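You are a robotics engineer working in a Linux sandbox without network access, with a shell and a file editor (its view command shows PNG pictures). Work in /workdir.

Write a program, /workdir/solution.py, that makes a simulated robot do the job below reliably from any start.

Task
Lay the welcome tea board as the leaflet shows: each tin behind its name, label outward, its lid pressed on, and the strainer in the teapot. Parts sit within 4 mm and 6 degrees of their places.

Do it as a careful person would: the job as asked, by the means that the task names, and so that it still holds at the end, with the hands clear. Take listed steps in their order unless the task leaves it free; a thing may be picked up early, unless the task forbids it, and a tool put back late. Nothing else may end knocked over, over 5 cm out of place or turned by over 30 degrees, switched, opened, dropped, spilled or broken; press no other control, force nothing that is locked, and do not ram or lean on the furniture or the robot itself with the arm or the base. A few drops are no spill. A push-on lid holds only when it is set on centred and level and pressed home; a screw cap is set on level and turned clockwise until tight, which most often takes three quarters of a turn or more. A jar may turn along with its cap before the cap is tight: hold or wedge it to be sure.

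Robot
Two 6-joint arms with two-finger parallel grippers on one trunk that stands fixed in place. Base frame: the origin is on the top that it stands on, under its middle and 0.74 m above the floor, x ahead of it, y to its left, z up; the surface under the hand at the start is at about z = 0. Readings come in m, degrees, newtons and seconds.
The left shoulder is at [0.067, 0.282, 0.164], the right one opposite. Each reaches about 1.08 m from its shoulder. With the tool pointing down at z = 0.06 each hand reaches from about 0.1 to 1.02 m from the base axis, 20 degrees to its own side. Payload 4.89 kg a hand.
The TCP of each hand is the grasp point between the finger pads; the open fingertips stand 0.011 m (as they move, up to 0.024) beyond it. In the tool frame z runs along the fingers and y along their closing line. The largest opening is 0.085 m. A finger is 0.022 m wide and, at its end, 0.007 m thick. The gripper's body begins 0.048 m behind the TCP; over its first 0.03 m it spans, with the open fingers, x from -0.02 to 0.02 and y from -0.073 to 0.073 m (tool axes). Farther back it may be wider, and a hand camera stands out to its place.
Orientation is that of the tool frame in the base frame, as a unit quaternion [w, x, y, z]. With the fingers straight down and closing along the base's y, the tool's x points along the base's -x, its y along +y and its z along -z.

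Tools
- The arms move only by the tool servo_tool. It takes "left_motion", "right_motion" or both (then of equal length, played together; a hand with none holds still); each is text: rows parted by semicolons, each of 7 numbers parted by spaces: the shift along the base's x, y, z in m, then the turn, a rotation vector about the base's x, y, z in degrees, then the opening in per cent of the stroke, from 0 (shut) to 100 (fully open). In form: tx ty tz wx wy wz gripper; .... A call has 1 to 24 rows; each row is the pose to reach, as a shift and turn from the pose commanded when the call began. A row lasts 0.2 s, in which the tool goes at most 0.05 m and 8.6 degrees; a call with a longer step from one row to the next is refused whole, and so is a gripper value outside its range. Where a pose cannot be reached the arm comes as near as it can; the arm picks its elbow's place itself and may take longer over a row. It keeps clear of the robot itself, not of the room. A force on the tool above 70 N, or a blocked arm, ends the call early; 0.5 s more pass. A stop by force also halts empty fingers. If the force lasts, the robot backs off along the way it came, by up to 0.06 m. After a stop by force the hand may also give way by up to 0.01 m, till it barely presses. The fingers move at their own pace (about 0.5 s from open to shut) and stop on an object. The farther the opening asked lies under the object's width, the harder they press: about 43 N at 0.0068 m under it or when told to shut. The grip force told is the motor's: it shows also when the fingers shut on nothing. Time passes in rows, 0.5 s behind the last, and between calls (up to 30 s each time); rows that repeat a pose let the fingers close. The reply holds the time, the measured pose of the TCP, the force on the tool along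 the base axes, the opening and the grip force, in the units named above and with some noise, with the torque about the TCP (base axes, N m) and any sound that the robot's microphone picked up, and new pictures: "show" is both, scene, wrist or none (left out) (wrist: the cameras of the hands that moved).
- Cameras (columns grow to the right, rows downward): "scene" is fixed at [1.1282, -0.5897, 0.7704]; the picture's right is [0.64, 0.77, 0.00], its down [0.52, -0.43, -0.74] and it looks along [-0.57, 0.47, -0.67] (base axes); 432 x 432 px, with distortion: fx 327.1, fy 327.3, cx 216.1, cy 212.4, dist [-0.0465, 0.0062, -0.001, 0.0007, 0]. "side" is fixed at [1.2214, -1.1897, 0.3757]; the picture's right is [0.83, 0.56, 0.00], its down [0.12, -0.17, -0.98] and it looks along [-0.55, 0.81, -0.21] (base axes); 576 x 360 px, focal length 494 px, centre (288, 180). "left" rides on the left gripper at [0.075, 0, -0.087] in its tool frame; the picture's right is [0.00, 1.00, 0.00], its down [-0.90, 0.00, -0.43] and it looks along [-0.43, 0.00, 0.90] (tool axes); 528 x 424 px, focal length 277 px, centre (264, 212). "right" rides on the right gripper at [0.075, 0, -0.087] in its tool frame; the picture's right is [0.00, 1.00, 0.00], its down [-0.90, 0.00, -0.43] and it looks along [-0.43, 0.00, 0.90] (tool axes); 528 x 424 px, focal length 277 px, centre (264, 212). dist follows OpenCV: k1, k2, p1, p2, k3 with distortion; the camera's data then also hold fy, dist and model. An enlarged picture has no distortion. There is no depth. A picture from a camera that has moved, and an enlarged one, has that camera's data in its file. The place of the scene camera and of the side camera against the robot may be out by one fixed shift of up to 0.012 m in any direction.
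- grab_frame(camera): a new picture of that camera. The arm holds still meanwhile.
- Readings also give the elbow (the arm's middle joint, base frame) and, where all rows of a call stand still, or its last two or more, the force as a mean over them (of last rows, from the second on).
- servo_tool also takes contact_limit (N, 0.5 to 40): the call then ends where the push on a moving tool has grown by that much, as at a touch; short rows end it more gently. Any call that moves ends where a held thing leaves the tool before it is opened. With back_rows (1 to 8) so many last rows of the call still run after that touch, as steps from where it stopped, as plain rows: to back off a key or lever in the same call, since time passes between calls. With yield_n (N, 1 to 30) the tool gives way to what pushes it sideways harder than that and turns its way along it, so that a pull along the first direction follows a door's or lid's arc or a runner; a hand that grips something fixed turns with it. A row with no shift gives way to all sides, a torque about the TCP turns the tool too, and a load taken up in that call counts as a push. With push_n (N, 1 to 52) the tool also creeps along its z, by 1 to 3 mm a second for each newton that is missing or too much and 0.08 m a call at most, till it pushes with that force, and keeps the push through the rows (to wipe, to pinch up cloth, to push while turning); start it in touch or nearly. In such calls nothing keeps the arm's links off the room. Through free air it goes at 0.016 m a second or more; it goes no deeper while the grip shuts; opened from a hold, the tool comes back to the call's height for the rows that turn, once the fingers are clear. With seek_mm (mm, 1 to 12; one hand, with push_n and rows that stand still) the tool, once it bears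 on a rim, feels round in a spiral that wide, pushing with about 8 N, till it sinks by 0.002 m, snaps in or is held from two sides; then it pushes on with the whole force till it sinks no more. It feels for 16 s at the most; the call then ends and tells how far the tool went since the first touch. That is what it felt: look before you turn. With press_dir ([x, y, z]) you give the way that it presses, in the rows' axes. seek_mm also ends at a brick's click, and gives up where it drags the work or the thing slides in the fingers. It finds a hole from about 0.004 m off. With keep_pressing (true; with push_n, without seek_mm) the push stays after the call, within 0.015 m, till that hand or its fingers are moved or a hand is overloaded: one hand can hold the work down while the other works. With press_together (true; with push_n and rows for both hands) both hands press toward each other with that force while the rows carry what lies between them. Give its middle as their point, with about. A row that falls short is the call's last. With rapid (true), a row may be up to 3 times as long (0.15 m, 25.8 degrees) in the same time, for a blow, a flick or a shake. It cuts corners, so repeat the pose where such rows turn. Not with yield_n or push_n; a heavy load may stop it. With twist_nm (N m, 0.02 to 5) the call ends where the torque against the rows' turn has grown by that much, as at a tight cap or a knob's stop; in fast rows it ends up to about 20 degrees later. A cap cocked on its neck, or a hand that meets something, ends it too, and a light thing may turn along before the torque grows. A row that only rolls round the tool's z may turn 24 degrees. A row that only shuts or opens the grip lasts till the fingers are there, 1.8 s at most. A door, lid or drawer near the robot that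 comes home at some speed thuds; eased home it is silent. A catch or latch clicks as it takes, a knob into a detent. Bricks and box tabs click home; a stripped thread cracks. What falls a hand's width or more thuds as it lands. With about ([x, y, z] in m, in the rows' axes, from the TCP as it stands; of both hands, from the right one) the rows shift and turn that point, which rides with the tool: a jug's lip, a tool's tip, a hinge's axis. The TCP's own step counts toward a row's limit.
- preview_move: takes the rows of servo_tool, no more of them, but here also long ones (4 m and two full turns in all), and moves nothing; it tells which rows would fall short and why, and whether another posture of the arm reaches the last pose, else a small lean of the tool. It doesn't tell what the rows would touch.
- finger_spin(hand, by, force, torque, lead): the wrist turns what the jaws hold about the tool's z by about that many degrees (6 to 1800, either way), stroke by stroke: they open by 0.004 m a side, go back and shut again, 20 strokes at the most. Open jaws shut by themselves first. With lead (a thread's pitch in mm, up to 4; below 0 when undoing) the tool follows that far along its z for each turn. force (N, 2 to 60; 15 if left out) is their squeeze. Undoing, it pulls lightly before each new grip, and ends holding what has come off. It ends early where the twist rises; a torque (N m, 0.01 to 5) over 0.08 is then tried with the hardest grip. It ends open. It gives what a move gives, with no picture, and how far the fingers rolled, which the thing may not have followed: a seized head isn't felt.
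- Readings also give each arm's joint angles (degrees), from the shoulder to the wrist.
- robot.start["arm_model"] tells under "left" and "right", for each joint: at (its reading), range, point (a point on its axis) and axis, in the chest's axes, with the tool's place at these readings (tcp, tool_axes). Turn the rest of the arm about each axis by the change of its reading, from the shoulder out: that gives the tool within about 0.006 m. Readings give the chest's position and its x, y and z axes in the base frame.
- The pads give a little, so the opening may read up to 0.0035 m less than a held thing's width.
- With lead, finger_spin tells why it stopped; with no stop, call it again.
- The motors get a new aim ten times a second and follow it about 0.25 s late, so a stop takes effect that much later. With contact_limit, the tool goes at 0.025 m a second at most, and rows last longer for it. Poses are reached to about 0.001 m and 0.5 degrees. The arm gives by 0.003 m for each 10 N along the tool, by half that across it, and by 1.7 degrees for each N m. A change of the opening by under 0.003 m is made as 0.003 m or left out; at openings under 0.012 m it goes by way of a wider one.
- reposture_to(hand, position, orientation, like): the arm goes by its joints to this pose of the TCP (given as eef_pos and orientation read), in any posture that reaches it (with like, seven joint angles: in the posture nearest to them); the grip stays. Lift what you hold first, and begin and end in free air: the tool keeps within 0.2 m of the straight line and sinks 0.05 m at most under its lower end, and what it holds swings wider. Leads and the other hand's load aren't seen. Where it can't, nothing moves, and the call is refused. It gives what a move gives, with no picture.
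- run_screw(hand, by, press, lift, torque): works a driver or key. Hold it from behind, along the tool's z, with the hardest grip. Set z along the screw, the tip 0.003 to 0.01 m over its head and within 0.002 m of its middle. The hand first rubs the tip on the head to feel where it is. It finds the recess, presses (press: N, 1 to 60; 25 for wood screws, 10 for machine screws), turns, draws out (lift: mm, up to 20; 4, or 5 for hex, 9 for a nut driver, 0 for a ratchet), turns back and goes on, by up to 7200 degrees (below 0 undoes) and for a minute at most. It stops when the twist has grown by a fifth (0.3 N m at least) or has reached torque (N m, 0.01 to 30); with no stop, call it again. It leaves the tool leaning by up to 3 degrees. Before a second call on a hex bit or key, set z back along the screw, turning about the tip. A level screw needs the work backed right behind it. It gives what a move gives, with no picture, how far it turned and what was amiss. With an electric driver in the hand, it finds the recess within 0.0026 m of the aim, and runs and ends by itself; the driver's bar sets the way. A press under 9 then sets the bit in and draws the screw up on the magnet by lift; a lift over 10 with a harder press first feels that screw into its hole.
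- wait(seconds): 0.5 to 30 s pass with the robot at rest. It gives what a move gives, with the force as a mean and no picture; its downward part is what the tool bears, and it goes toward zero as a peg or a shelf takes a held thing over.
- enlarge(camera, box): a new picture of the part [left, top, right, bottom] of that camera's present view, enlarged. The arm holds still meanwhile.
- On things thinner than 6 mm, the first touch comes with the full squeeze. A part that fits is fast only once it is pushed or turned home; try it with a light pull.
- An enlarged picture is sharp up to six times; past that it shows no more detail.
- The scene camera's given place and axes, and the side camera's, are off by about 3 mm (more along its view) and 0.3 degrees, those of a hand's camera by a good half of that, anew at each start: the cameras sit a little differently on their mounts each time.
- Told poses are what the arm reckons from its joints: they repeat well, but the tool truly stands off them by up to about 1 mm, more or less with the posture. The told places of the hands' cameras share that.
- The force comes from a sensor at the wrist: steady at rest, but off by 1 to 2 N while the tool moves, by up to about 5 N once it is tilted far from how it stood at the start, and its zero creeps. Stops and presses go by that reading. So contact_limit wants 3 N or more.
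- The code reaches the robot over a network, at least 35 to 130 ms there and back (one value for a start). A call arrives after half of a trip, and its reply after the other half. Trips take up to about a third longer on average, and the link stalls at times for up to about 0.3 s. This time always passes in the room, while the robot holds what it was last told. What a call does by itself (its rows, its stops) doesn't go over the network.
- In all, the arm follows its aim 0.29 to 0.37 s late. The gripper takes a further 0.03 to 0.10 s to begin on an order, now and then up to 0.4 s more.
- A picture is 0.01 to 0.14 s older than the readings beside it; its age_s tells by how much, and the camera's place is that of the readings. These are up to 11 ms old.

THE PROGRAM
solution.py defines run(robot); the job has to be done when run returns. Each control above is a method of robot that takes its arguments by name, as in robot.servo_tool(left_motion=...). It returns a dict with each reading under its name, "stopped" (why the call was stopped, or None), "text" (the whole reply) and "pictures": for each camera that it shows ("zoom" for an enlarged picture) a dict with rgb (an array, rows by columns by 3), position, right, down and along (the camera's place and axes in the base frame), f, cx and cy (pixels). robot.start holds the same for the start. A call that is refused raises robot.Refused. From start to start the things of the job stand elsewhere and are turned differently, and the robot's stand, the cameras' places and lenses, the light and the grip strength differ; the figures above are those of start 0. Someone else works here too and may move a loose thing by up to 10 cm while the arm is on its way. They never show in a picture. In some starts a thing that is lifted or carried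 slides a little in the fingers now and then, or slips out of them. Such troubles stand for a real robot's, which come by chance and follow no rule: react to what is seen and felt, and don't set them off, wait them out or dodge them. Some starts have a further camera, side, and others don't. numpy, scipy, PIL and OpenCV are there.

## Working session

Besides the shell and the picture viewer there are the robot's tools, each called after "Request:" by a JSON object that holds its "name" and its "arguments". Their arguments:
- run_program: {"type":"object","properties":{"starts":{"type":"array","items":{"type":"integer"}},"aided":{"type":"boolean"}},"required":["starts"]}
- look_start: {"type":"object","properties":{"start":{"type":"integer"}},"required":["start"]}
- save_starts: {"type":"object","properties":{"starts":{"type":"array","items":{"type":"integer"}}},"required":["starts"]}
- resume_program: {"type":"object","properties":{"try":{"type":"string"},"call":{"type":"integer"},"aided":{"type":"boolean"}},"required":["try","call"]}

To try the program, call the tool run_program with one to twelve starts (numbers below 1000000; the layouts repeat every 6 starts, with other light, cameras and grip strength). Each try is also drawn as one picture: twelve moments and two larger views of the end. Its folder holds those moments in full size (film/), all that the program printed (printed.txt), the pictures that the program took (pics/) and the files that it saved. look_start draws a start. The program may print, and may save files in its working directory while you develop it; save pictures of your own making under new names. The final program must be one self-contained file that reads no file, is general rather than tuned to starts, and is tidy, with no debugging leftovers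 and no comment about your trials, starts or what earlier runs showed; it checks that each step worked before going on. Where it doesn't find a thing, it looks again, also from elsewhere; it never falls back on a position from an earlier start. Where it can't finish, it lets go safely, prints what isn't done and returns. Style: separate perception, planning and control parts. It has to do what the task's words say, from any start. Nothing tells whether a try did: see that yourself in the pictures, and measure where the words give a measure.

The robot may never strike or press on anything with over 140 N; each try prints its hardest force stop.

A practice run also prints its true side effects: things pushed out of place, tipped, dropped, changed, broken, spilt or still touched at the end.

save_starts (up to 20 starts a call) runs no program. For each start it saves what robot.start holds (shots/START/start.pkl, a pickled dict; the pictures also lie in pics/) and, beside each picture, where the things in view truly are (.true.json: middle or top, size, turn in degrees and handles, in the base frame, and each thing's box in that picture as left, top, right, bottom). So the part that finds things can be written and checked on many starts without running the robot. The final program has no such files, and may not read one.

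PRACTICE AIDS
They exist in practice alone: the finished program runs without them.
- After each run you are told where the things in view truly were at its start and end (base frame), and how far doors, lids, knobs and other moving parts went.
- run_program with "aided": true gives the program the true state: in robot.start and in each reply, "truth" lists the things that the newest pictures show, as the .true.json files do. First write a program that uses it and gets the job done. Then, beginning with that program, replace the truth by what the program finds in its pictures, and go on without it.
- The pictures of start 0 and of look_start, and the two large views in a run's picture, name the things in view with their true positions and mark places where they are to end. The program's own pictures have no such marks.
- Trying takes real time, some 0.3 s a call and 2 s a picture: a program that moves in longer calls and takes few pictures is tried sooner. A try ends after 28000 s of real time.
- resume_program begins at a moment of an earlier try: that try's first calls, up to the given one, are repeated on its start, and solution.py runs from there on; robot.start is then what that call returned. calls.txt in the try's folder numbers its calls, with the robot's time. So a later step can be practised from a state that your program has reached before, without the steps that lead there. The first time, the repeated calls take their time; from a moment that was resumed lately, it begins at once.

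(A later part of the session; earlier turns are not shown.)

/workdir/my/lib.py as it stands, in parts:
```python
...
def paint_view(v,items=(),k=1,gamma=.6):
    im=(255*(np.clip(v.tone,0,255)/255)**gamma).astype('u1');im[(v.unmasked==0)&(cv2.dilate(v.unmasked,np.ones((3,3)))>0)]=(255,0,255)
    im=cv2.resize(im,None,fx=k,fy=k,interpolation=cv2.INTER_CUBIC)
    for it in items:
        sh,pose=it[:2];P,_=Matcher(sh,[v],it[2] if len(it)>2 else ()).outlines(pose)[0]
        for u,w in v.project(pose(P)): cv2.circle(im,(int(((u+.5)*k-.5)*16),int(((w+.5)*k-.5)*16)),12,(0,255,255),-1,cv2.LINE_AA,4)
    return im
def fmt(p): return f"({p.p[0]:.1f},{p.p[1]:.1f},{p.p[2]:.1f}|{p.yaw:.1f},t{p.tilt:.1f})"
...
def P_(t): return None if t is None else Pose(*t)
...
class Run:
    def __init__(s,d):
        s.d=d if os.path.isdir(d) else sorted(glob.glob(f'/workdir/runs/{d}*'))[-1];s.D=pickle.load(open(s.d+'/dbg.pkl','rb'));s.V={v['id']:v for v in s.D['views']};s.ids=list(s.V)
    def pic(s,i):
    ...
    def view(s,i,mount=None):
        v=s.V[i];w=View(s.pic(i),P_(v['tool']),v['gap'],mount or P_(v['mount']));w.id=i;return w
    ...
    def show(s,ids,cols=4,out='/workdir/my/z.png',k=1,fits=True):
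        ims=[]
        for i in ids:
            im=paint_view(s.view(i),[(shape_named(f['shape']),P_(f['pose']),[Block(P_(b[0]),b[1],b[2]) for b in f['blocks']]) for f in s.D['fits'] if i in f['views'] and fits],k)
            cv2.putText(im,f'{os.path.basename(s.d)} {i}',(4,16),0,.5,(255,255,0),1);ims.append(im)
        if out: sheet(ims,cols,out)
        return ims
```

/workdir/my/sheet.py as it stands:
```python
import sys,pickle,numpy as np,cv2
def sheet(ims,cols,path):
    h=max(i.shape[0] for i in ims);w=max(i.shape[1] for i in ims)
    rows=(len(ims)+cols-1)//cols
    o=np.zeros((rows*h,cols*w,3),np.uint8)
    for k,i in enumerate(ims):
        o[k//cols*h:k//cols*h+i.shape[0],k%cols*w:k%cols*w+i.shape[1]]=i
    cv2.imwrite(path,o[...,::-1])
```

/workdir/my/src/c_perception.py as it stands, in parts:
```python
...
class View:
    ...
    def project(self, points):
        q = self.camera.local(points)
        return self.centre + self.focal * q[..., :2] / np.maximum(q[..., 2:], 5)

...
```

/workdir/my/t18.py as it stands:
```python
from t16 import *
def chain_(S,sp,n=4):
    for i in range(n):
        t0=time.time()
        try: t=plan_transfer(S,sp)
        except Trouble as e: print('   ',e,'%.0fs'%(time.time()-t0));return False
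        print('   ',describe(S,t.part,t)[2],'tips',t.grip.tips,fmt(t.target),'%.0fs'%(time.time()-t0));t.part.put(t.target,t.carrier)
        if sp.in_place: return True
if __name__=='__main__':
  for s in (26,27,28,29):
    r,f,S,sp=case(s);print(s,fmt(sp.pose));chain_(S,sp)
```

```bash
cd /workdir; ls runs | grep 026; d=$(ls -d runs/026*start28*); grep -n -E "FAULT|TEAPOT |teapot|RAISE" $d/dbg.txt | grep -v "teapot lid" | head -70; sed -n 286,298p my/src/c_perception.py
```

```text
026_start24
026_start25
026_start26
026_start27
026_start28
026_start29
35:33   fit TEAPOT (541.6,-421.8,6.0|0.5,t0.0) d -0.8 0.5 0.0 -0.0 0.0 0.5 s0.53 p0.94
36:33   fit TEAPOT (542.8,-425.0,6.0|0.0,t0.0) d -8.0 9.7 -0.0 -0.0 -0.0 0.0 s0.41 p0.92
79:64 FAULT bottle (401.5,-389.8,79.5|-5.8,t0.6) row 5/14
80:64 RAISE the bottle slipped out of the fingers
89:71   fit TEAPOT (541.1,-422.5,6.0|-0.7,t0.0) d -0.5 -0.7 0.0 -0.0 -0.0 -1.2 s0.61 p0.52
100:82   fit TEAPOT (541.3,-421.8,6.0|-0.9,t0.0) d 0.2 0.7 -0.0 -0.0 0.0 -0.1 s0.55 p0.94
130:96   fit TEAPOT (541.2,-422.5,6.0|-0.6,t0.0) d -0.1 -0.8 0.0 -0.0 0.0 0.3 s0.61 p0.54
136:100   fit TEAPOT (541.4,-421.8,6.0|-0.8,t0.0) d 0.1 0.7 0.0 -0.0 0.0 -0.2 s0.57 p0.94
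216:165 FAULT jasmine tin (417.2,148.2,61.6|-1.3,t0.5) row 6/11
217:165 RAISE the jasmine tin slipped out of the fingers
334:284 advance teapot
335:284 plan teapot right place (541.4,-421.8,6.0|-0.8,t0.0)>(543.0,-189.3,10.0|-5.7,t0.0) yaw 89>84 lean 0>0 0.0s
337:288   fit TEAPOT (542.1,-421.8,6.0|-1.0,t0.0) d 0.8 0.0 0.0 0.0 0.0 -0.2 s0.56 p0.33
338:288 pick_up right teapot
341:294   fit TEAPOT (541.6,-421.6,6.0|0.1,t0.3) d -0.3 0.6 0.0 0.0 -0.0 1.2 s0.50 p0.59
344:297 FAULT teapot (542.3,-247.8,50.5|-4.4,t0.3) row 6/11
345:297 RAISE the teapot slipped out of the fingers
346:297 lose teapot
347:297 recover teapot
351:300 advance teapot
352:300 search teapot
356:304   fit TEAPOT (542.8,-189.4,10.2|-5.9,t0.0) d 0.8 1.3 0.2 -0.0 -0.0 0.0 s0.11 p0.00
358:304   fit TEAPOT (540.5,-309.2,16.4|-101.9,t15.0) d 2.6 -2.2 1.3 0.7 -5.1 -0.9 s0.41 p0.52
359:304   fit TEAPOT (540.5,-309.2,16.3|-49.4,t15.0) d 2.6 -2.2 1.2 0.5 -3.5 -6.9 s0.40 p0.48
360:304 examine teapot
361:310   fit TEAPOT (540.6,-309.8,14.8|-100.3,t15.0) d 0.2 -0.5 -1.6 -0.0 -0.2 1.6 s0.48 p0.83
362:310   fit TEAPOT (540.2,-319.7,13.8|-95.0,t0.0) d -0.1 0.7 0.4 0.0 -0.0 5.3 s0.23 p0.76
363:310 plan teapot right place (540.6,-309.8,14.8|-100.3,t15.0)>(541.9,-190.7,10.0|-5.9,t0.0) yaw -11>84 lean 15>0 0.0s
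365:313   fit TEAPOT (540.5,-310.3,14.8|-100.1,t15.0) d 0.0 -0.5 0.0 0.0 -0.0 0.2 s0.45 p0.88
366:313 pick_up right teapot
369:319   fit TEAPOT (540.4,-312.5,14.8|-105.2,t14.4) d -0.0 -1.1 -0.0 -0.0 0.0 -4.8 s0.43 p0.72
372:322 take_aim right teapot
374:324   fit TEAPOT (539.3,-190.4,51.8|0.8,t0.3) d -0.0 2.3 -1.6 0.0 0.0 6.5 s0.39 p0.65
375:324   fit TEAPOT (538.5,-191.0,51.7|-3.7,t1.3) d 0.3 -0.4 -0.2 0.7 0.7 -4.5 s0.42 p0.61
378:326 release teapot short 1.6
379:328 inspect right teapot
381:330   fit TEAPOT (542.8,-191.3,10.7|-4.8,t0.0) d -0.1 -1.0 0.7 -0.0 -0.0 1.1 s0.49 p0.17
393:342 FAULT strainer (500.9,-289.0,118.9|-4.8,t0.1) row 8/15
394:342 RAISE the strainer slipped out of the fingers
405:349   fit TEAPOT (542.3,-191.6,10.7|-6.1,t0.0) d 0.3 -0.1 -0.0 -0.0 0.0 -1.3 s0.49 p0.83
424:368   fit TEAPOT (542.5,-191.6,10.7|-6.7,t0.0) d -0.5 0.0 -0.0 -0.0 -0.0 -0.7 s0.40 p0.38
464:411 FAULT cup (540.7,116.5,83.3|-5.7,t0.3) row 9/16
465:411 RAISE the cup slipped out of the fingers
517:459 FAULT sugar jar (565.4,128.0,50.7|-5.7,t0.3) row 10/15
518:459 RAISE the sugar jar slipped out of the fingers
609:547 FAULT spoon (632.1,-355.2,112.0|-0.6,t0.0) row 1/20
610:547 RAISE the spoon slipped out of the fingers

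    def refine(self, guess, frame, delta, spreads, outlines):
        """Least squares on the nearest edges, starting from an offset to the guess."""
        for reach in (3.5, 2.5, 2.0, 1.5):
            jacobian, misfit, strength = self._edge_misfits(guess.nudged(frame, delta), frame,
                                                            outlines, reach)
            step = self._robust_step(jacobian[:, :6], misfit, strength, reach, delta, spreads)
            delta = delta + step
        pose = guess.nudged(frame, delta)
        return Match(pose, self.support(pose, outlines), self.paint(pose))

    def support(self, pose, outlines):
        """The share of the expected edges that the views show, weighted by their strength."""
```

```bash
cd /workdir; d=$(ls -d runs/026*start25*); grep -n "FAULT" $d/dbg.txt; awk '$1>=205 && $1<=250' $d/dbg.txt | cut -c1-170 | head -70
```

```text
114:114 FAULT breakfast tin (371.3,207.5,61.4|-5.9,t0.2) row 2/12
212:210 FAULT tin lid (447.7,117.8,106.0|1.0,t0.3) row 10/18
205    feel {'contact_limit': 6}  z 32.9 F [ 0.9 -0.1 -0.6] gap 48.3
207   fit TIN_LID (614.4,285.2,6.0|1.4,t0.0) d 0.0 0.4 -0.0 -0.0 0.0 0.0 s0.57 p1.00
208    feel {'contact_limit': 20}  z 47.7 F [ 0.6  0.1 -0.1] gap 40.0
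209    wait [0.74, 0.09, -0.15] [-0.35, -0.17, -0.1]
210 FAULT tin lid (447.7,117.8,106.0|1.0,t0.3) row 10/18
210 RAISE the tin lid slipped out of the fingers
210 lose tin lid
210 recover tin lid
211 find_board left
213   fit BOARD (424.2,-76.2,-0.0|0.6,t0.0) d 0.1 0.5 -0.0 0.0 -0.0 -0.5 s0.59 p1.00
213   fit BOARD (424.2,-76.2,-0.0|0.6,t0.0) d -0.0 0.0 -0.0 0.0 -0.0 -0.0 s0.59 p1.00
213 advance tin lid
213 search tin lid
213 survey  
217   fit TIN_red (343.8,12.8,10.3|1.2,t0.0) d 0.2 0.4 0.0 0.0 -0.0 0.1 s0.63 p0.82
217   fit TIN_blue (342.9,82.1,10.3|1.0,t0.0) d 0.3 0.0 -0.0 0.0 -0.0 0.4 s0.65 p0.65
217   fit CUP (467.4,305.1,6.0|0.0,t0.0) d 0.1 0.5 0.0 0.0 0.0 0.0 s0.64 p1.00
217   fit CUP (457.6,224.5,6.0|0.0,t0.0) d -0.0 0.3 0.0 0.0 0.0 0.0 s0.75 p1.00
217   fit TIN_LID (499.0,192.0,6.0|-0.0,t0.0) d 1.3 1.8 0.0 -0.0 -0.0 -0.0 s0.57 p1.00
217   fit TIN_LID (498.0,191.1,6.0|0.0,t0.0) d -1.4 -4.1 0.0 0.0 -0.0 0.0 s0.57 p1.00
217   fit TIN_LID (498.7,188.8,6.0|-0.0,t0.0) d 1.0 5.3 0.0 -0.0 0.0 -0.0 s0.48 p1.00
217   fit TIN_LID (346.3,10.2,68.1|1.2,t0.0) d 2.6 -2.6 -2.2 0.0 0.0 0.0 s0.33 p0.19
217 examine tin lid
223    feel {'contact_limit': 6}  z 158.2 F [ 1.5 -0.8  2.2] gap 48.8
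224   fit TIN_LID (498.2,186.6,11.7|-0.8,t16.7) d -0.4 -2.6 5.4 -16.0 -4.8 -0.1 s0.31 p1.00
224 lose tin lid
224 tumbled  
224   fit TIN_LID (498.8,187.8,15.1|116.8,t20.9) d 1.4 -2.5 6.7 -7.7 9.1 -3.0 s0.77 p1.00
224   fit TIN_LID (498.7,187.7,15.4|62.5,t21.0) d 1.3 -2.6 7.0 -7.7 -4.3 2.2 s0.76 p1.00
224   fit TIN_LID (497.7,192.0,12.1|-61.5,t15.0) d 0.5 -2.5 3.9 1.2 -2.8 -1.5 s0.63 p1.00
224   fit TIN_LID (500.3,191.1,14.2|-118.2,t14.3) d 1.9 -3.2 6.1 -0.3 1.0 1.8 s0.64 p1.00
224   fit TIN_LID (346.9,120.7,38.7|-89.4,t89.8) d -0.8 0.9 -1.3 -0.2 0.1 0.6 s0.43 p0.88
224   fit TIN_LID (382.3,12.2,15.3|-178.9,t77.3) d -2.2 -0.7 -7.3 -1.6 -2.5 -6.7 s0.50 p1.00
224   fit TIN_LID (355.4,83.3,22.4|0.3,t97.0) d -0.4 0.5 -1.5 0.1 7.0 0.3 s0.46 p0.00
224 examine tin lid
230    feel {'contact_limit': 6}  z 166.6 F [ 1.  -0.1  2. ] gap 48.8
231   fit TIN_LID (498.4,187.8,14.4|118.1,t21.8) d -0.3 0.1 -0.7 -0.8 1.3 1.4 s0.58 p1.00
231 plan tin lid left place (498.4,187.8,14.4|82.4,t21.8)>(343.8,12.8,70.3|76.2,t0.0) yaw -24>-29 lean 22>0 1.0s
233    feel {'contact_limit': 6}  z 91.5 F [ 0.  -0.3  0.9] gap 48.8
234   fit TIN_LID (498.4,187.5,14.4|82.2,t21.8) d 0.0 -0.3 -0.0 -0.0 0.0 -0.2 s0.49 p0.92
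234 pick_up left tin lid
235    wait [-0.18, -0.5, 1.03] [-0.39, -0.24, -0.13]
236    feel {'contact_limit': 6}  z 39.7 F [ 0.1 -0.8  1. ] gap 48.8
238   fit TIN_LID (498.7,188.4,14.4|82.3,t21.8) d -0.0 0.7 -0.0 0.0 0.0 -0.0 s0.46 p0.00
239    feel {'contact_limit': 20}  z 54.9 F [-0.1 -0.1  0.9] gap 40.5
240    wait [-0.21, -0.35, 0.7] [-0.38, -0.2, -0.16]
241 take_aim left tin lid
242   fit BOARD (424.3,-76.3,-0.0|0.6,t0.0) d 0.1 -0.1 -0.0 0.0 -0.0 -0.0 s0.61 p0.95
242   fit TIN_red (343.5,12.8,10.3|-0.1,t0.0) d -0.4 0.0 -0.0 0.0 -0.0 -1.2 s0.64 p0.92
243   fit TIN_LID (343.9,12.8,108.4|76.2,t0.1) d 0.0 0.3 0.7 0.0 -0.0 -0.0 s0.45 p1.00
243   fit TIN_LID (343.7,12.9,108.5|76.2,t1.7) d -0.4 -0.7 0.1 1.7 -0.6 0.0 s0.56 p1.00
244    feel {'contact_limit': 6}  z 113.0 F [ 0.5 -0.1 -0.1] gap 40.5
247    feel {'contact_limit': 7} STOP z 107.4 F [ 0.3 -0.2  0.9] gap 40.5
248 take_aim left tin lid
249   fit BOARD (424.3,-76.3,-0.0|0.6,t0.0) d -0.0 0.1 -0.0 -0.0 -0.0 0.0 s0.60 p0.95
249   fit TIN_red (343.7,12.9,10.3|-0.9,t0.0) d 0.2 0.0 -0.0 0.0 -0.0 -0.8 s0.60 p0.77
250   fit TIN_LID (343.2,13.0,109.3|74.8,t0.2) d 0.0 -0.1 0.1 -0.0 0.0 -0.0 s0.53 p1.00
250   fit TIN_LID (343.2,13.0,109.1|74.8,t0.4) d 0.2 -0.0 -0.3 0.1 0.3 -0.0 s0.54 p1.00
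```

```bash
cd /workdir; cat > my/t20.py <<'E'
from lib import *
r=Run('026_start25')
print([i for i in r.ids if 200<i<250])
ids=[i for i in r.ids if i in (204,207,227,229,231,234,238,243)]
r.show(ids,4,fits=False)
E
cd my; python3 t20.py
```

```text
[202, 207, 213, 215, 217, 219, 221, 224, 226, 228, 231, 234, 238, 242, 243, 249]
```

View /workdir/my/z.png

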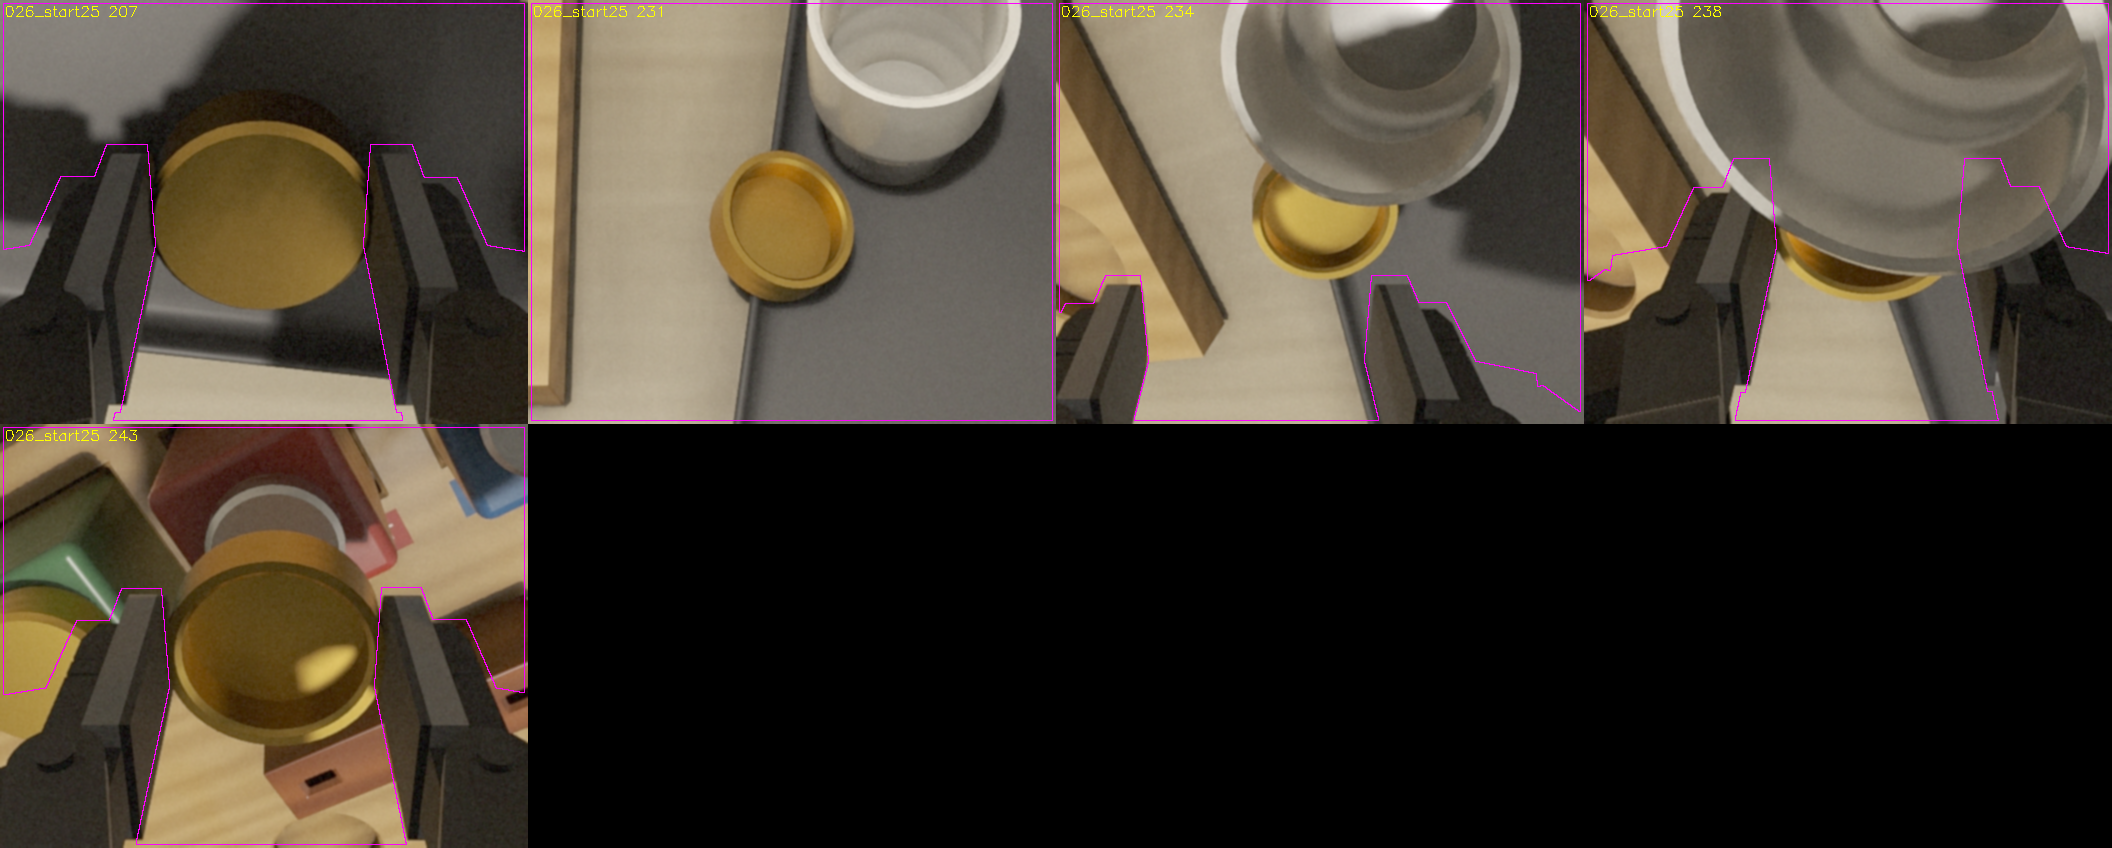

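```bash
cd /workdir; echo real slips; for d in runs/0{0,1,2}*; do [ -f $d/dbg.txt ] && ! grep -q FAULT $d/dbg.txt && grep -H "slipped" $d/printed.txt | cut -c6-90; done; echo; grep -h FAULT runs/02[56]*/dbg.txt | awk '{print $3,$4}' | sed 's/(.*//' | sort | uniq -c; d=$(ls -d runs/026*start29*); grep -E "FAULT|RAISE|plan |TIN_green" $d/dbg.txt | cut -c1-170 | head -60
```

```text
real slips
017_start30/printed.txt:the breakfast tin slipped out of the fingers
017_start31/printed.txt:the cup slipped out of the fingers
017_start34/printed.txt:the sencha tin slipped out of the fingers
021_start36/printed.txt:trouble: the spoon slipped out of the fingers
023_start43/printed.txt:trouble: the bottle slipped out of the fingers
023_start50/printed.txt:trouble: the bottle slipped out of the fingers
024_start54/printed.txt:trouble: the breakfast tin slipped out of the fingers
024_start55/printed.txt:trouble: the bottle slipped out of the fingers
024_start57/printed.txt:trouble: the sencha tin slipped out of the fingers
024_start57/printed.txt:trouble: the teapot slipped out of the fingers

      3 bottle 
      3 breakfast tin
      5 cup 
      2 jar lid
      2 jasmine tin
      4 sencha tin
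      9 spoon 
      2 strainer 
      1 sugar jar
      4 teapot 
      5 tin lid
34   fit TIN_green (405.8,366.9,6.0|-0.1,t0.0) d 0.4 0.6 -0.0 0.0 0.0 -0.1 s0.69 p0.85
34 plan bottle right place (416.5,-351.3,6.0|2.1,t0.0)>(408.0,-158.1,10.0|2.1,t0.0) yaw 2>2 lean 0>0 0.1s
55 plan bottle right place (405.9,-507.2,6.0|2.1,t0.0)>(411.2,-237.9,10.0|2.1,t0.0) yaw 32>32 lean 6>6 4.1s
77 plan sencha tin left place (405.8,366.9,6.0|-0.1,t0.0)>(404.7,-63.4,10.0|2.2,t0.0) yaw -90>-88 lean 6>6 0.1s
81   fit TIN_green (406.6,366.8,6.0|0.4,t0.0) d 0.8 -0.1 0.0 -0.0 -0.0 0.5 s0.74 p0.65
87   fit TIN_green (406.2,367.1,6.0|0.2,t0.2) d -0.6 0.2 0.0 0.0 0.0 -0.0 s0.72 p0.47
90 FAULT sencha tin (406.1,195.0,113.7|1.1,t0.3) row 9/21
90 RAISE the sencha tin slipped out of the fingers
97   fit TIN_green (406.1,-63.5,10.0|2.4,t0.0) d 0.0 0.0 -0.0 0.0 0.0 0.0 s0.00 p0.00
104   fit TIN_green (490.8,147.3,65.7|2.0,t155.5) d 4.8 0.1 -1.2 0.2 10.5 0.4 s0.23 p0.64
104   fit TIN_green (517.3,145.1,10.4|177.0,t41.1) d -5.6 1.0 0.8 2.3 -6.3 -3.7 s0.14 p0.53
111   fit TIN_green (435.1,144.4,55.3|7.5,t151.6) d -4.3 2.9 -7.9 4.2 17.6 5.0 s0.11 p0.50
111   fit TIN_green (469.3,143.3,-5.7|-177.5,t41.6) d -9.1 -0.4 -12.7 0.4 4.1 0.2 s0.09 p0.00
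117   fit TIN_green (563.8,150.5,61.6|-176.4,t132.2) d 0.3 -2.2 -11.8 -0.2 0.0 -1.3 s0.09 p0.59
117   fit TIN_green (513.8,144.0,14.7|11.3,t52.1) d 2.1 1.7 -14.4 1.1 4.6 6.2 s0.07 p0.10
121   fit TIN_green (406.1,-63.5,10.0|2.4,t0.0) d 0.0 0.0 -0.0 0.0 0.0 0.0 s0.00 p0.00
121   fit TIN_green (530.3,152.4,30.7|-177.8,t89.5) d 0.8 -3.1 -3.4 -7.6 0.8 6.8 s0.44 p1.00
121   fit TIN_green (530.7,153.4,32.4|-179.8,t91.0) d 1.2 -2.6 -2.6 -1.0 -1.1 -3.8 s0.45 p1.00
128   fit TIN_green (530.4,152.2,31.0|-177.0,t89.3) d -0.3 -0.8 -0.3 -6.6 1.5 -0.7 s0.47 p0.98
128   fit TIN_green (470.5,150.9,31.4|1.5,t90.1) d 8.8 -0.5 -0.4 -6.6 0.9 -0.7 s0.30 p0.73
128 plan sencha tin left FREE (489.3,214.4,6.0|2.4,t0.0)>(675.0,100.0,0.0|-0.0,t0.0) yaw -58>-60 lean 0>0 0.8s
151 plan sencha tin left FREE (407.2,210.6,6.0|0.3,t0.0)>(400.0,460.0,0.0|-30.0,t0.0) yaw 90>60 lean 30>30 2.0s
154 RAISE the breakfast tin is not where it was
163   fit TIN_green (530.4,152.0,30.6|-176.5,t89.1) d 0.0 -0.2 -0.3 -1.6 0.1 -0.1 s0.50 p1.00
163   fit TIN_green (470.3,150.4,32.0|5.0,t91.3) d 8.8 -0.1 -0.3 -1.5 0.6 0.3 s0.36 p0.73
167   fit TIN_green (529.8,152.4,30.6|-176.3,t89.1) d -0.7 0.4 -0.0 0.0 -0.0 0.2 s0.49 p0.85
174 plan sencha tin left FREE (434.3,223.8,5.9|1.7,t0.0)>(350.0,460.0,0.0|-0.0,t0.0) yaw -88>-90 lean 24>24 1.3s
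197 RAISE there is no room to move the sencha tin
206   fit TIN_green (530.2,152.3,30.4|-177.1,t89.4) d 0.5 -0.1 -0.3 0.5 -0.3 -0.1 s0.54 p1.00
206   fit TIN_green (466.1,149.3,31.9|37.4,t102.5) d 4.3 1.0 -6.7 -2.1 11.5 4.4 s0.28 p0.74
206 RAISE there is no room to move the sencha tin
215   fit TIN_green (530.2,152.1,30.6|-176.4,t89.1) d -0.1 -0.1 0.4 0.3 0.3 -0.1 s0.52 p1.00
215   fit TIN_green (470.1,150.7,31.6|3.7,t90.9) d 8.9 0.1 0.2 0.3 0.3 0.1 s0.37 p0.70
215 plan breakfast tin left place (350.4,460.5,-0.2|-0.0,t0.0)>(402.8,7.0,10.0|2.4,t0.0) yaw -90>-88 lean 24>24 0.2s
238 plan jasmine tin left place (406.3,288.9,6.0|-0.1,t0.0)>(400.3,76.9,10.0|2.4,t0.0) yaw -90>-88 lean 0>0 0.1s
259 plan tin lid left place (637.5,215.8,6.0|2.5,t0.0)>(403.5,6.7,70.2|2.5,t0.0) yaw -42>-42 lean 0>0 0.6s
270 FAULT tin lid (553.4,140.2,105.0|2.5,t0.3) row 6/16
270 RAISE the tin lid slipped out of the fingers
277   fit TIN_green (529.7,151.8,30.6|-176.7,t89.1) d -0.5 -0.2 -0.0 0.0 -0.0 -0.3 s0.57 p1.00
291 plan tin lid left place (591.1,173.3,12.2|-90.0,t39.5)>(403.5,6.8,70.2|-117.5,t0.0) yaw 90>63 lean 27>12 0.8s
318 plan tin lid left place (636.8,289.7,6.0|2.3,t0.0)>(400.3,76.9,70.2|2.3,t0.0) yaw 2>2 lean 0>0 0.1s
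346 plan teapot right place (548.1,-438.4,6.0|-4.4,t0.0)>(552.4,-187.0,10.0|2.5,t0.0) yaw 86>92 lean 0>0 0.1s
367 plan strainer right place (443.1,-431.5,6.0|2.2,t0.0)>(549.2,-189.3,50.0|2.2,t0.0) yaw -43>-43 lean 0>0 0.7s
388 plan cup left place (674.6,101.2,-0.1|2.2,t0.0)>(562.4,-52.3,10.0|2.2,t0.0) yaw 32>32 lean 0>0 0.2s
407 plan cup left place (488.0,291.3,6.0|2.4,t0.0)>(560.9,15.6,10.0|2.4,t0.0) yaw -43>-43 lean 0>0 0.2s
429 plan sugar jar left place (487.8,370.5,6.0|2.4,t0.0)>(558.2,83.3,10.0|32.4,t0.0) yaw -88>-58 lean 6>6 2.4s
452 plan jar lid left place (566.7,327.5,6.0|32.4,t0.0)>(558.3,83.0,49.3|32.4,t0.0) yaw 2>2 lean 0>0 0.4s
474 plan teapot lid right place (632.9,-518.4,6.0|2.0,t0.0)>(551.6,-188.7,93.4|2.0,t0.0) yaw 47>47 lean 0>0 0.5s
496 plan spoon right place (642.3,-377.6,8.0|-3.7,t0.0)>(492.6,45.2,24.0|2.2,t0.0) yaw 86>92 lean 0>0 0.1s
507 FAULT spoon (502.4,17.6,174.4|1.8,t0.3) row 18/22
507 RAISE the spoon slipped out of the fingers
530   fit TIN_green (529.5,151.7,30.6|-176.6,t89.1) d -0.2 -0.2 -0.0 -0.0 -0.0 0.1 s0.55 p0.72
538 plan spoon left FREE (500.9,23.4,49.6|106.0,t89.7)>(531.0,280.0,10.0|180.0,t90.0) yaw -74>0 lean 2>0 0.7s
562 plan spoon right place (534.2,280.3,6.1|-179.8,t87.4)>(642.2,-376.4,8.0|176.2,t0.0) yaw 0>-4 lean 39>48 0.3s
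593 plan spoon right place (642.2,-376.4,8.0|176.2,t0.0)>(493.9,45.5,24.0|2.4,t0.0) yaw 86>-88 lean 0>0 0.1s
616 plan spoon right place (636.0,-440.5,8.0|-3.5,t0.0)>(495.0,-24.9,24.0|2.2,t0.0) yaw 87>92 lean 0>0 0.0s
626 FAULT spoon (551.5,-191.1,174.6|-0.2,t0.5) row 13/22
626 RAISE the spoon slipped out of the fingers
661 plan spoon right FREE (672.1,-258.7,19.9|173.4,t87.2)>(581.0,-480.0,10.0|180.0,t90.0) yaw -7>-0 lean 3>6 0.5s
685 plan spoon right place (581.7,-481.2,8.1|180.0,t89.7)>(634.2,-440.6,8.0|176.5,t0.0) yaw -0>-4 lean 42>48 0.1s
```

```bash
cd /workdir; for d in runs/026*; do echo $d; grep -E "FAULT spoon|plan spoon" $d/dbg.txt | cut -c1-150; done; ls runs/026_start29; cat my/t19.py | head -50
```

```text
runs/026_start24
507 plan spoon right place (613.8,-383.2,8.0|-6.2,t0.0)>(516.9,43.8,24.0|-4.9,t0.0) yaw 84>85 lean 0>0 0.1s
537 plan spoon right place (607.4,-446.3,8.0|-6.2,t0.0)>(510.5,-26.4,24.0|-4.9,t0.0) yaw 84>85 lean 0>0 0.1s
runs/026_start25
runs/026_start26
474 plan spoon right place (622.7,-372.4,8.0|3.1,t0.0)>(467.2,54.2,24.0|4.4,t0.0) yaw -87>-86 lean 0>0 0.0s
496 plan spoon right place (626.1,-436.6,8.0|3.0,t0.0)>(473.1,-15.1,24.0|4.4,t0.0) yaw -87>-86 lean 0>0 0.0s
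runs/026_start27
422 plan spoon right place (601.9,-376.4,8.0|2.1,t0.0)>(494.9,39.5,24.0|2.9,t0.0) yaw -88>-87 lean 0>0 0.0s
433 FAULT spoon (551.2,-182.0,174.4|2.3,t0.3) row 11/22
462 plan spoon right FREE (588.4,-320.3,18.8|71.1,t85.7)>(531.0,-440.0,10.0|180.0,t90.0) yaw -109>-0 lean 4>0 0.9s
485 plan spoon right place (528.7,-440.4,7.9|179.3,t88.6)>(601.7,-375.9,8.0|-177.8,t0.0) yaw -1>2 lean 29>60 0.1s
507 plan spoon right place (601.7,-375.9,8.0|-177.8,t0.0)>(495.8,39.3,24.0|2.6,t0.0) yaw 92>-87 lean 0>0 0.1s
530 plan spoon right place (602.9,-440.1,8.0|2.5,t0.0)>(498.1,-30.9,24.0|2.7,t0.0) yaw -88>-87 lean 0>0 0.0s
541 FAULT spoon (525.4,-140.7,174.4|2.8,t0.2) row 15/22
584 plan spoon right place (424.4,-199.9,-0.9|37.7,t74.7)>(600.4,-438.9,8.0|-177.2,t0.0) yaw -142>3 lean 4>72 2.1s
639 plan spoon right place (638.7,-439.0,8.5|-179.8,t41.7)>(598.5,-438.9,8.0|-177.2,t0.0) yaw 0>3 lean 24>18 0.2s
659 plan spoon right place (598.5,-438.9,8.0|-177.2,t0.0)>(499.4,-31.4,24.0|2.7,t0.0) yaw -87>93 lean 0>0 0.0s
runs/026_start28
536 plan spoon right place (631.4,-355.9,8.0|-0.4,t0.0)>(519.0,48.4,24.0|-5.9,t0.0) yaw 90>84 lean 0>0 0.0s
547 FAULT spoon (632.1,-355.2,112.0|-0.6,t0.0) row 1/20
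565 plan spoon right place (632.0,-355.3,8.0|-0.2,t0.0)>(518.4,49.0,24.0|-5.7,t0.0) yaw 90>84 lean 0>0 0.0s
587 plan spoon right place (630.5,-418.9,8.0|-0.1,t0.0)>(511.4,-21.4,24.0|-5.9,t0.0) yaw 90>84 lean 0>0 0.0s
runs/026_start29
496 plan spoon right place (642.3,-377.6,8.0|-3.7,t0.0)>(492.6,45.2,24.0|2.2,t0.0) yaw 86>92 lean 0>0 0.1s
507 FAULT spoon (502.4,17.6,174.4|1.8,t0.3) row 18/22
538 plan spoon left FREE (500.9,23.4,49.6|106.0,t89.7)>(531.0,280.0,10.0|180.0,t90.0) yaw -74>0 lean 2>0 0.7s
562 plan spoon right place (534.2,280.3,6.1|-179.8,t87.4)>(642.2,-376.4,8.0|176.2,t0.0) yaw 0>-4 lean 39>48 0.3s
593 plan spoon right place (642.2,-376.4,8.0|176.2,t0.0)>(493.9,45.5,24.0|2.4,t0.0) yaw 86>-88 lean 0>0 0.1s
616 plan spoon right place (636.0,-440.5,8.0|-3.5,t0.0)>(495.0,-24.9,24.0|2.2,t0.0) yaw 87>92 lean 0>0 0.0s
626 FAULT spoon (551.5,-191.1,174.6|-0.2,t0.5) row 13/22
661 plan spoon right FREE (672.1,-258.7,19.9|173.4,t87.2)>(581.0,-480.0,10.0|180.0,t90.0) yaw -7>-0 lean 3>6 0.5s
685 plan spoon right place (581.7,-481.2,8.1|180.0,t89.7)>(634.2,-440.6,8.0|176.5,t0.0) yaw -0>-4 lean 42>48 0.1s
710 plan spoon right place (634.2,-440.6,8.0|176.5,t0.0)>(495.3,-24.7,24.0|2.1,t0.0) yaw 86>-88 lean 0>0 0.1s
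calls.txt
dbg.pkl
dbg.txt
film
film.png
pics
printed.txt
solution.py
from t18 import *
for s in (27,28):
    r,f,S,sp=case(s)
    for g in sp.grips:
        P=TransferPlanner(S,sp,'right',g,-3);print(s,g.tips,max(round(hand_room(t,P.points,P.blocks,S.level(t.p)+8),1) for t in P._takes()))
    chain_(S,sp)
# random lying spoons / tins / bottles along the carry
import sys
rng=np.random.default_rng(1)
for name,k in (('spoon',16),('bottle',1),('tin',3),('cup',11)):
  ok=n=0;bad=[]
  while n<10:
    S=scene(int(rng.integers(6)))
    for p in S.parts[:k]: take_nearest(p,S.parts);p.put(p.goal,p.support);p.snapped=True
    p=S.parts[k];take_nearest(p,S.parts);u=rng.random();c=p.pose.p*(1-u)+p.goal.p*u+rng.normal(0,40,3)
    pose=p.shape.resting(turn(z=rng.uniform(0,360))@turn(y=90),S.ground(c));p.seat=p.carrier=None
    pts=pose(p.shape.skin)
    if distance_to(S.blocks(),pts+(0,0,.5)).min()<0 or not 300<c[0]<680: continue
    p.put(pose);n+=1
    import io,contextlib
    with contextlib.redirect_stdout(io.StringIO()) as o: r=chain_(S,p)
    ok+=bool(r);print(name,fmt(pose),bool(r),len(o.getvalue().splitlines()),'steps',[l.split()[-1] for l in o.getvalue().splitlines()],flush=True)
```

```bash
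cd /workdir/my; cat > t20.py <<'E'
from lib import *
ims=[]
for run,lo,hi in (('026_start29',496,504),('026_start29',555,562),('026_start29',585,600),('026_start27',478,485)):
    r=Run(run);ids=[i for i in r.ids if lo<i<=hi];print(run,ids)
    ims+=r.show(ids,out=None,fits=False)
sheet(ims[:12],4,'z.png')
E
python3 t20.py
```

```text
026_start29 [499]
026_start29 [556, 559, 562]
026_start29 [589, 591, 593, 596]
026_start27 [479, 482, 485]
```

View /workdir/my/z.png

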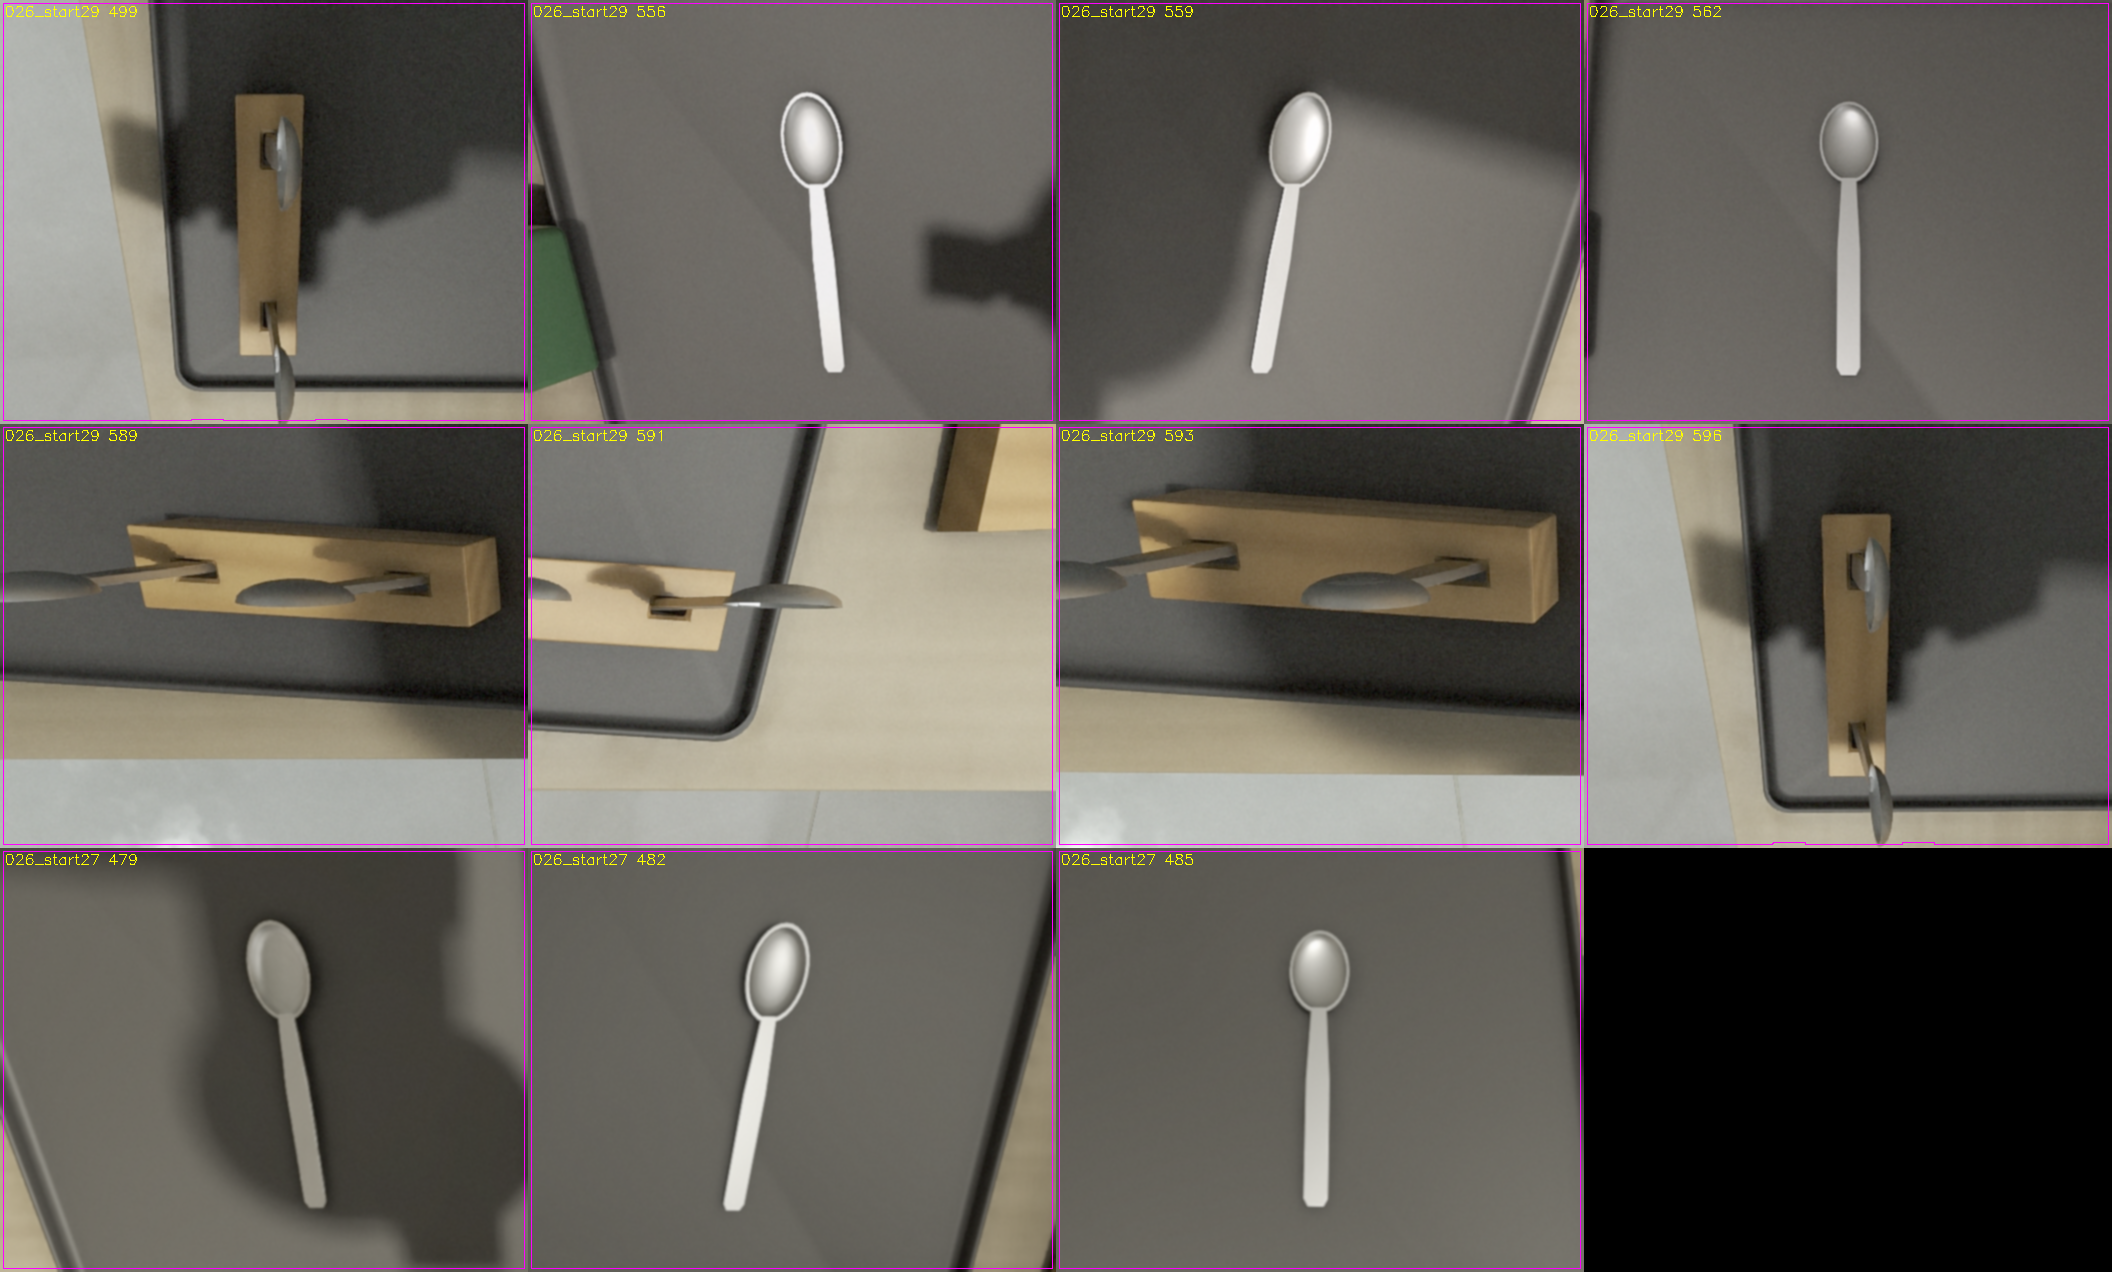

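```bash
cd /workdir/my; cat > t20.py <<'E'
from lib import *
ims=[]
for d in sorted(glob.glob('/workdir/runs/02[056]_start*')):
    if not os.path.exists(d+'/dbg.pkl'): continue
    r=Run(d);seen=[]
    for f in r.D['fits']:
        p=P_(f['pose'])
        if f['shape']=='SPOON' and len(f['views'])==3 and p.tilt>40 and f['support']>.33 and all(math.dist(p.p,q)>30 for q in seen):
            seen.append(p.p);print(d[-11:],f['call'],fmt(p),'x up' if p.R[2,0]>0 else 'x down',round(f['support'],2))
            for i in f['views'][:1]:
                v=r.view(i);c=v.project(p((0,0,94))).astype(int);im=paint_view(v);im=cv2.copyMakeBorder(im,80,80,80,80,0)[c[1]:c[1]+160,c[0]:c[0]+160]
                im=cv2.resize(im,(320,320),interpolation=cv2.INTER_CUBIC);cv2.putText(im,f"{d[-11:]} {f['call']}",(4,16),0,.5,(255,255,0),1);ims.append(im)
sheet(ims[:18],6,'z.png')
E
python3 t20.py
```

```text
020_start24 936 (266.8,162.3,4.0|-84.3,t89.6) x down 0.57
020_start24 1013 (276.1,48.7,4.3|95.7,t89.8) x down 0.53
020_start26 578 (555.0,-325.2,2.1|59.8,t73.4) x down 0.45
020_start27 1752 (441.0,-286.7,5.6|2.8,t90.0) x down 0.36
020_start27 1918 (259.1,159.3,10.7|-81.7,t82.3) x down 0.47
020_start27 3070 (279.4,10.0,26.4|-83.2,t69.9) x down 0.4
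020_start27 3219 (248.4,195.7,32.1|-83.6,t93.4) x down 0.38
020_start27 4346 (279.5,-47.3,45.8|96.0,t107.2) x down 0.42
020_start28 243 (279.3,194.0,12.3|-92.8,t89.7) x down 0.53
020_start28 1299 (264.1,-62.4,17.2|88.3,t89.7) x down 0.43
025_start26 473 (484.9,-106.4,25.6|114.6,t91.8) x down 0.44
025_start27 451 (546.7,-294.1,1.2|-175.2,t88.3) x down 0.53
025_start28 632 (617.9,-231.2,0.6|-94.9,t78.8) x down 0.57
025_start29 517 (595.2,-403.3,8.1|-179.6,t91.3) x down 0.54
026_start27 462 (588.4,-320.3,18.8|71.1,t85.7) x down 0.5
026_start27 485 (528.7,-440.4,7.9|179.3,t88.6) x down 0.59
026_start27 584 (424.4,-199.9,-0.9|37.7,t74.7) x down 0.71
026_start27 584 (504.1,-139.5,41.1|-143.0,t113.2) x down 0.34
026_start27 639 (638.7,-439.0,8.5|-179.8,t41.7) x down 0.52
026_start29 538 (500.9,23.4,49.6|106.0,t89.7) x down 0.48
026_start29 562 (534.2,280.3,6.1|-179.8,t87.4) x down 0.62
026_start29 661 (672.1,-258.7,19.9|173.4,t87.2) x down 0.52
026_start29 685 (581.7,-481.2,8.1|180.0,t89.7) x down 0.61
```

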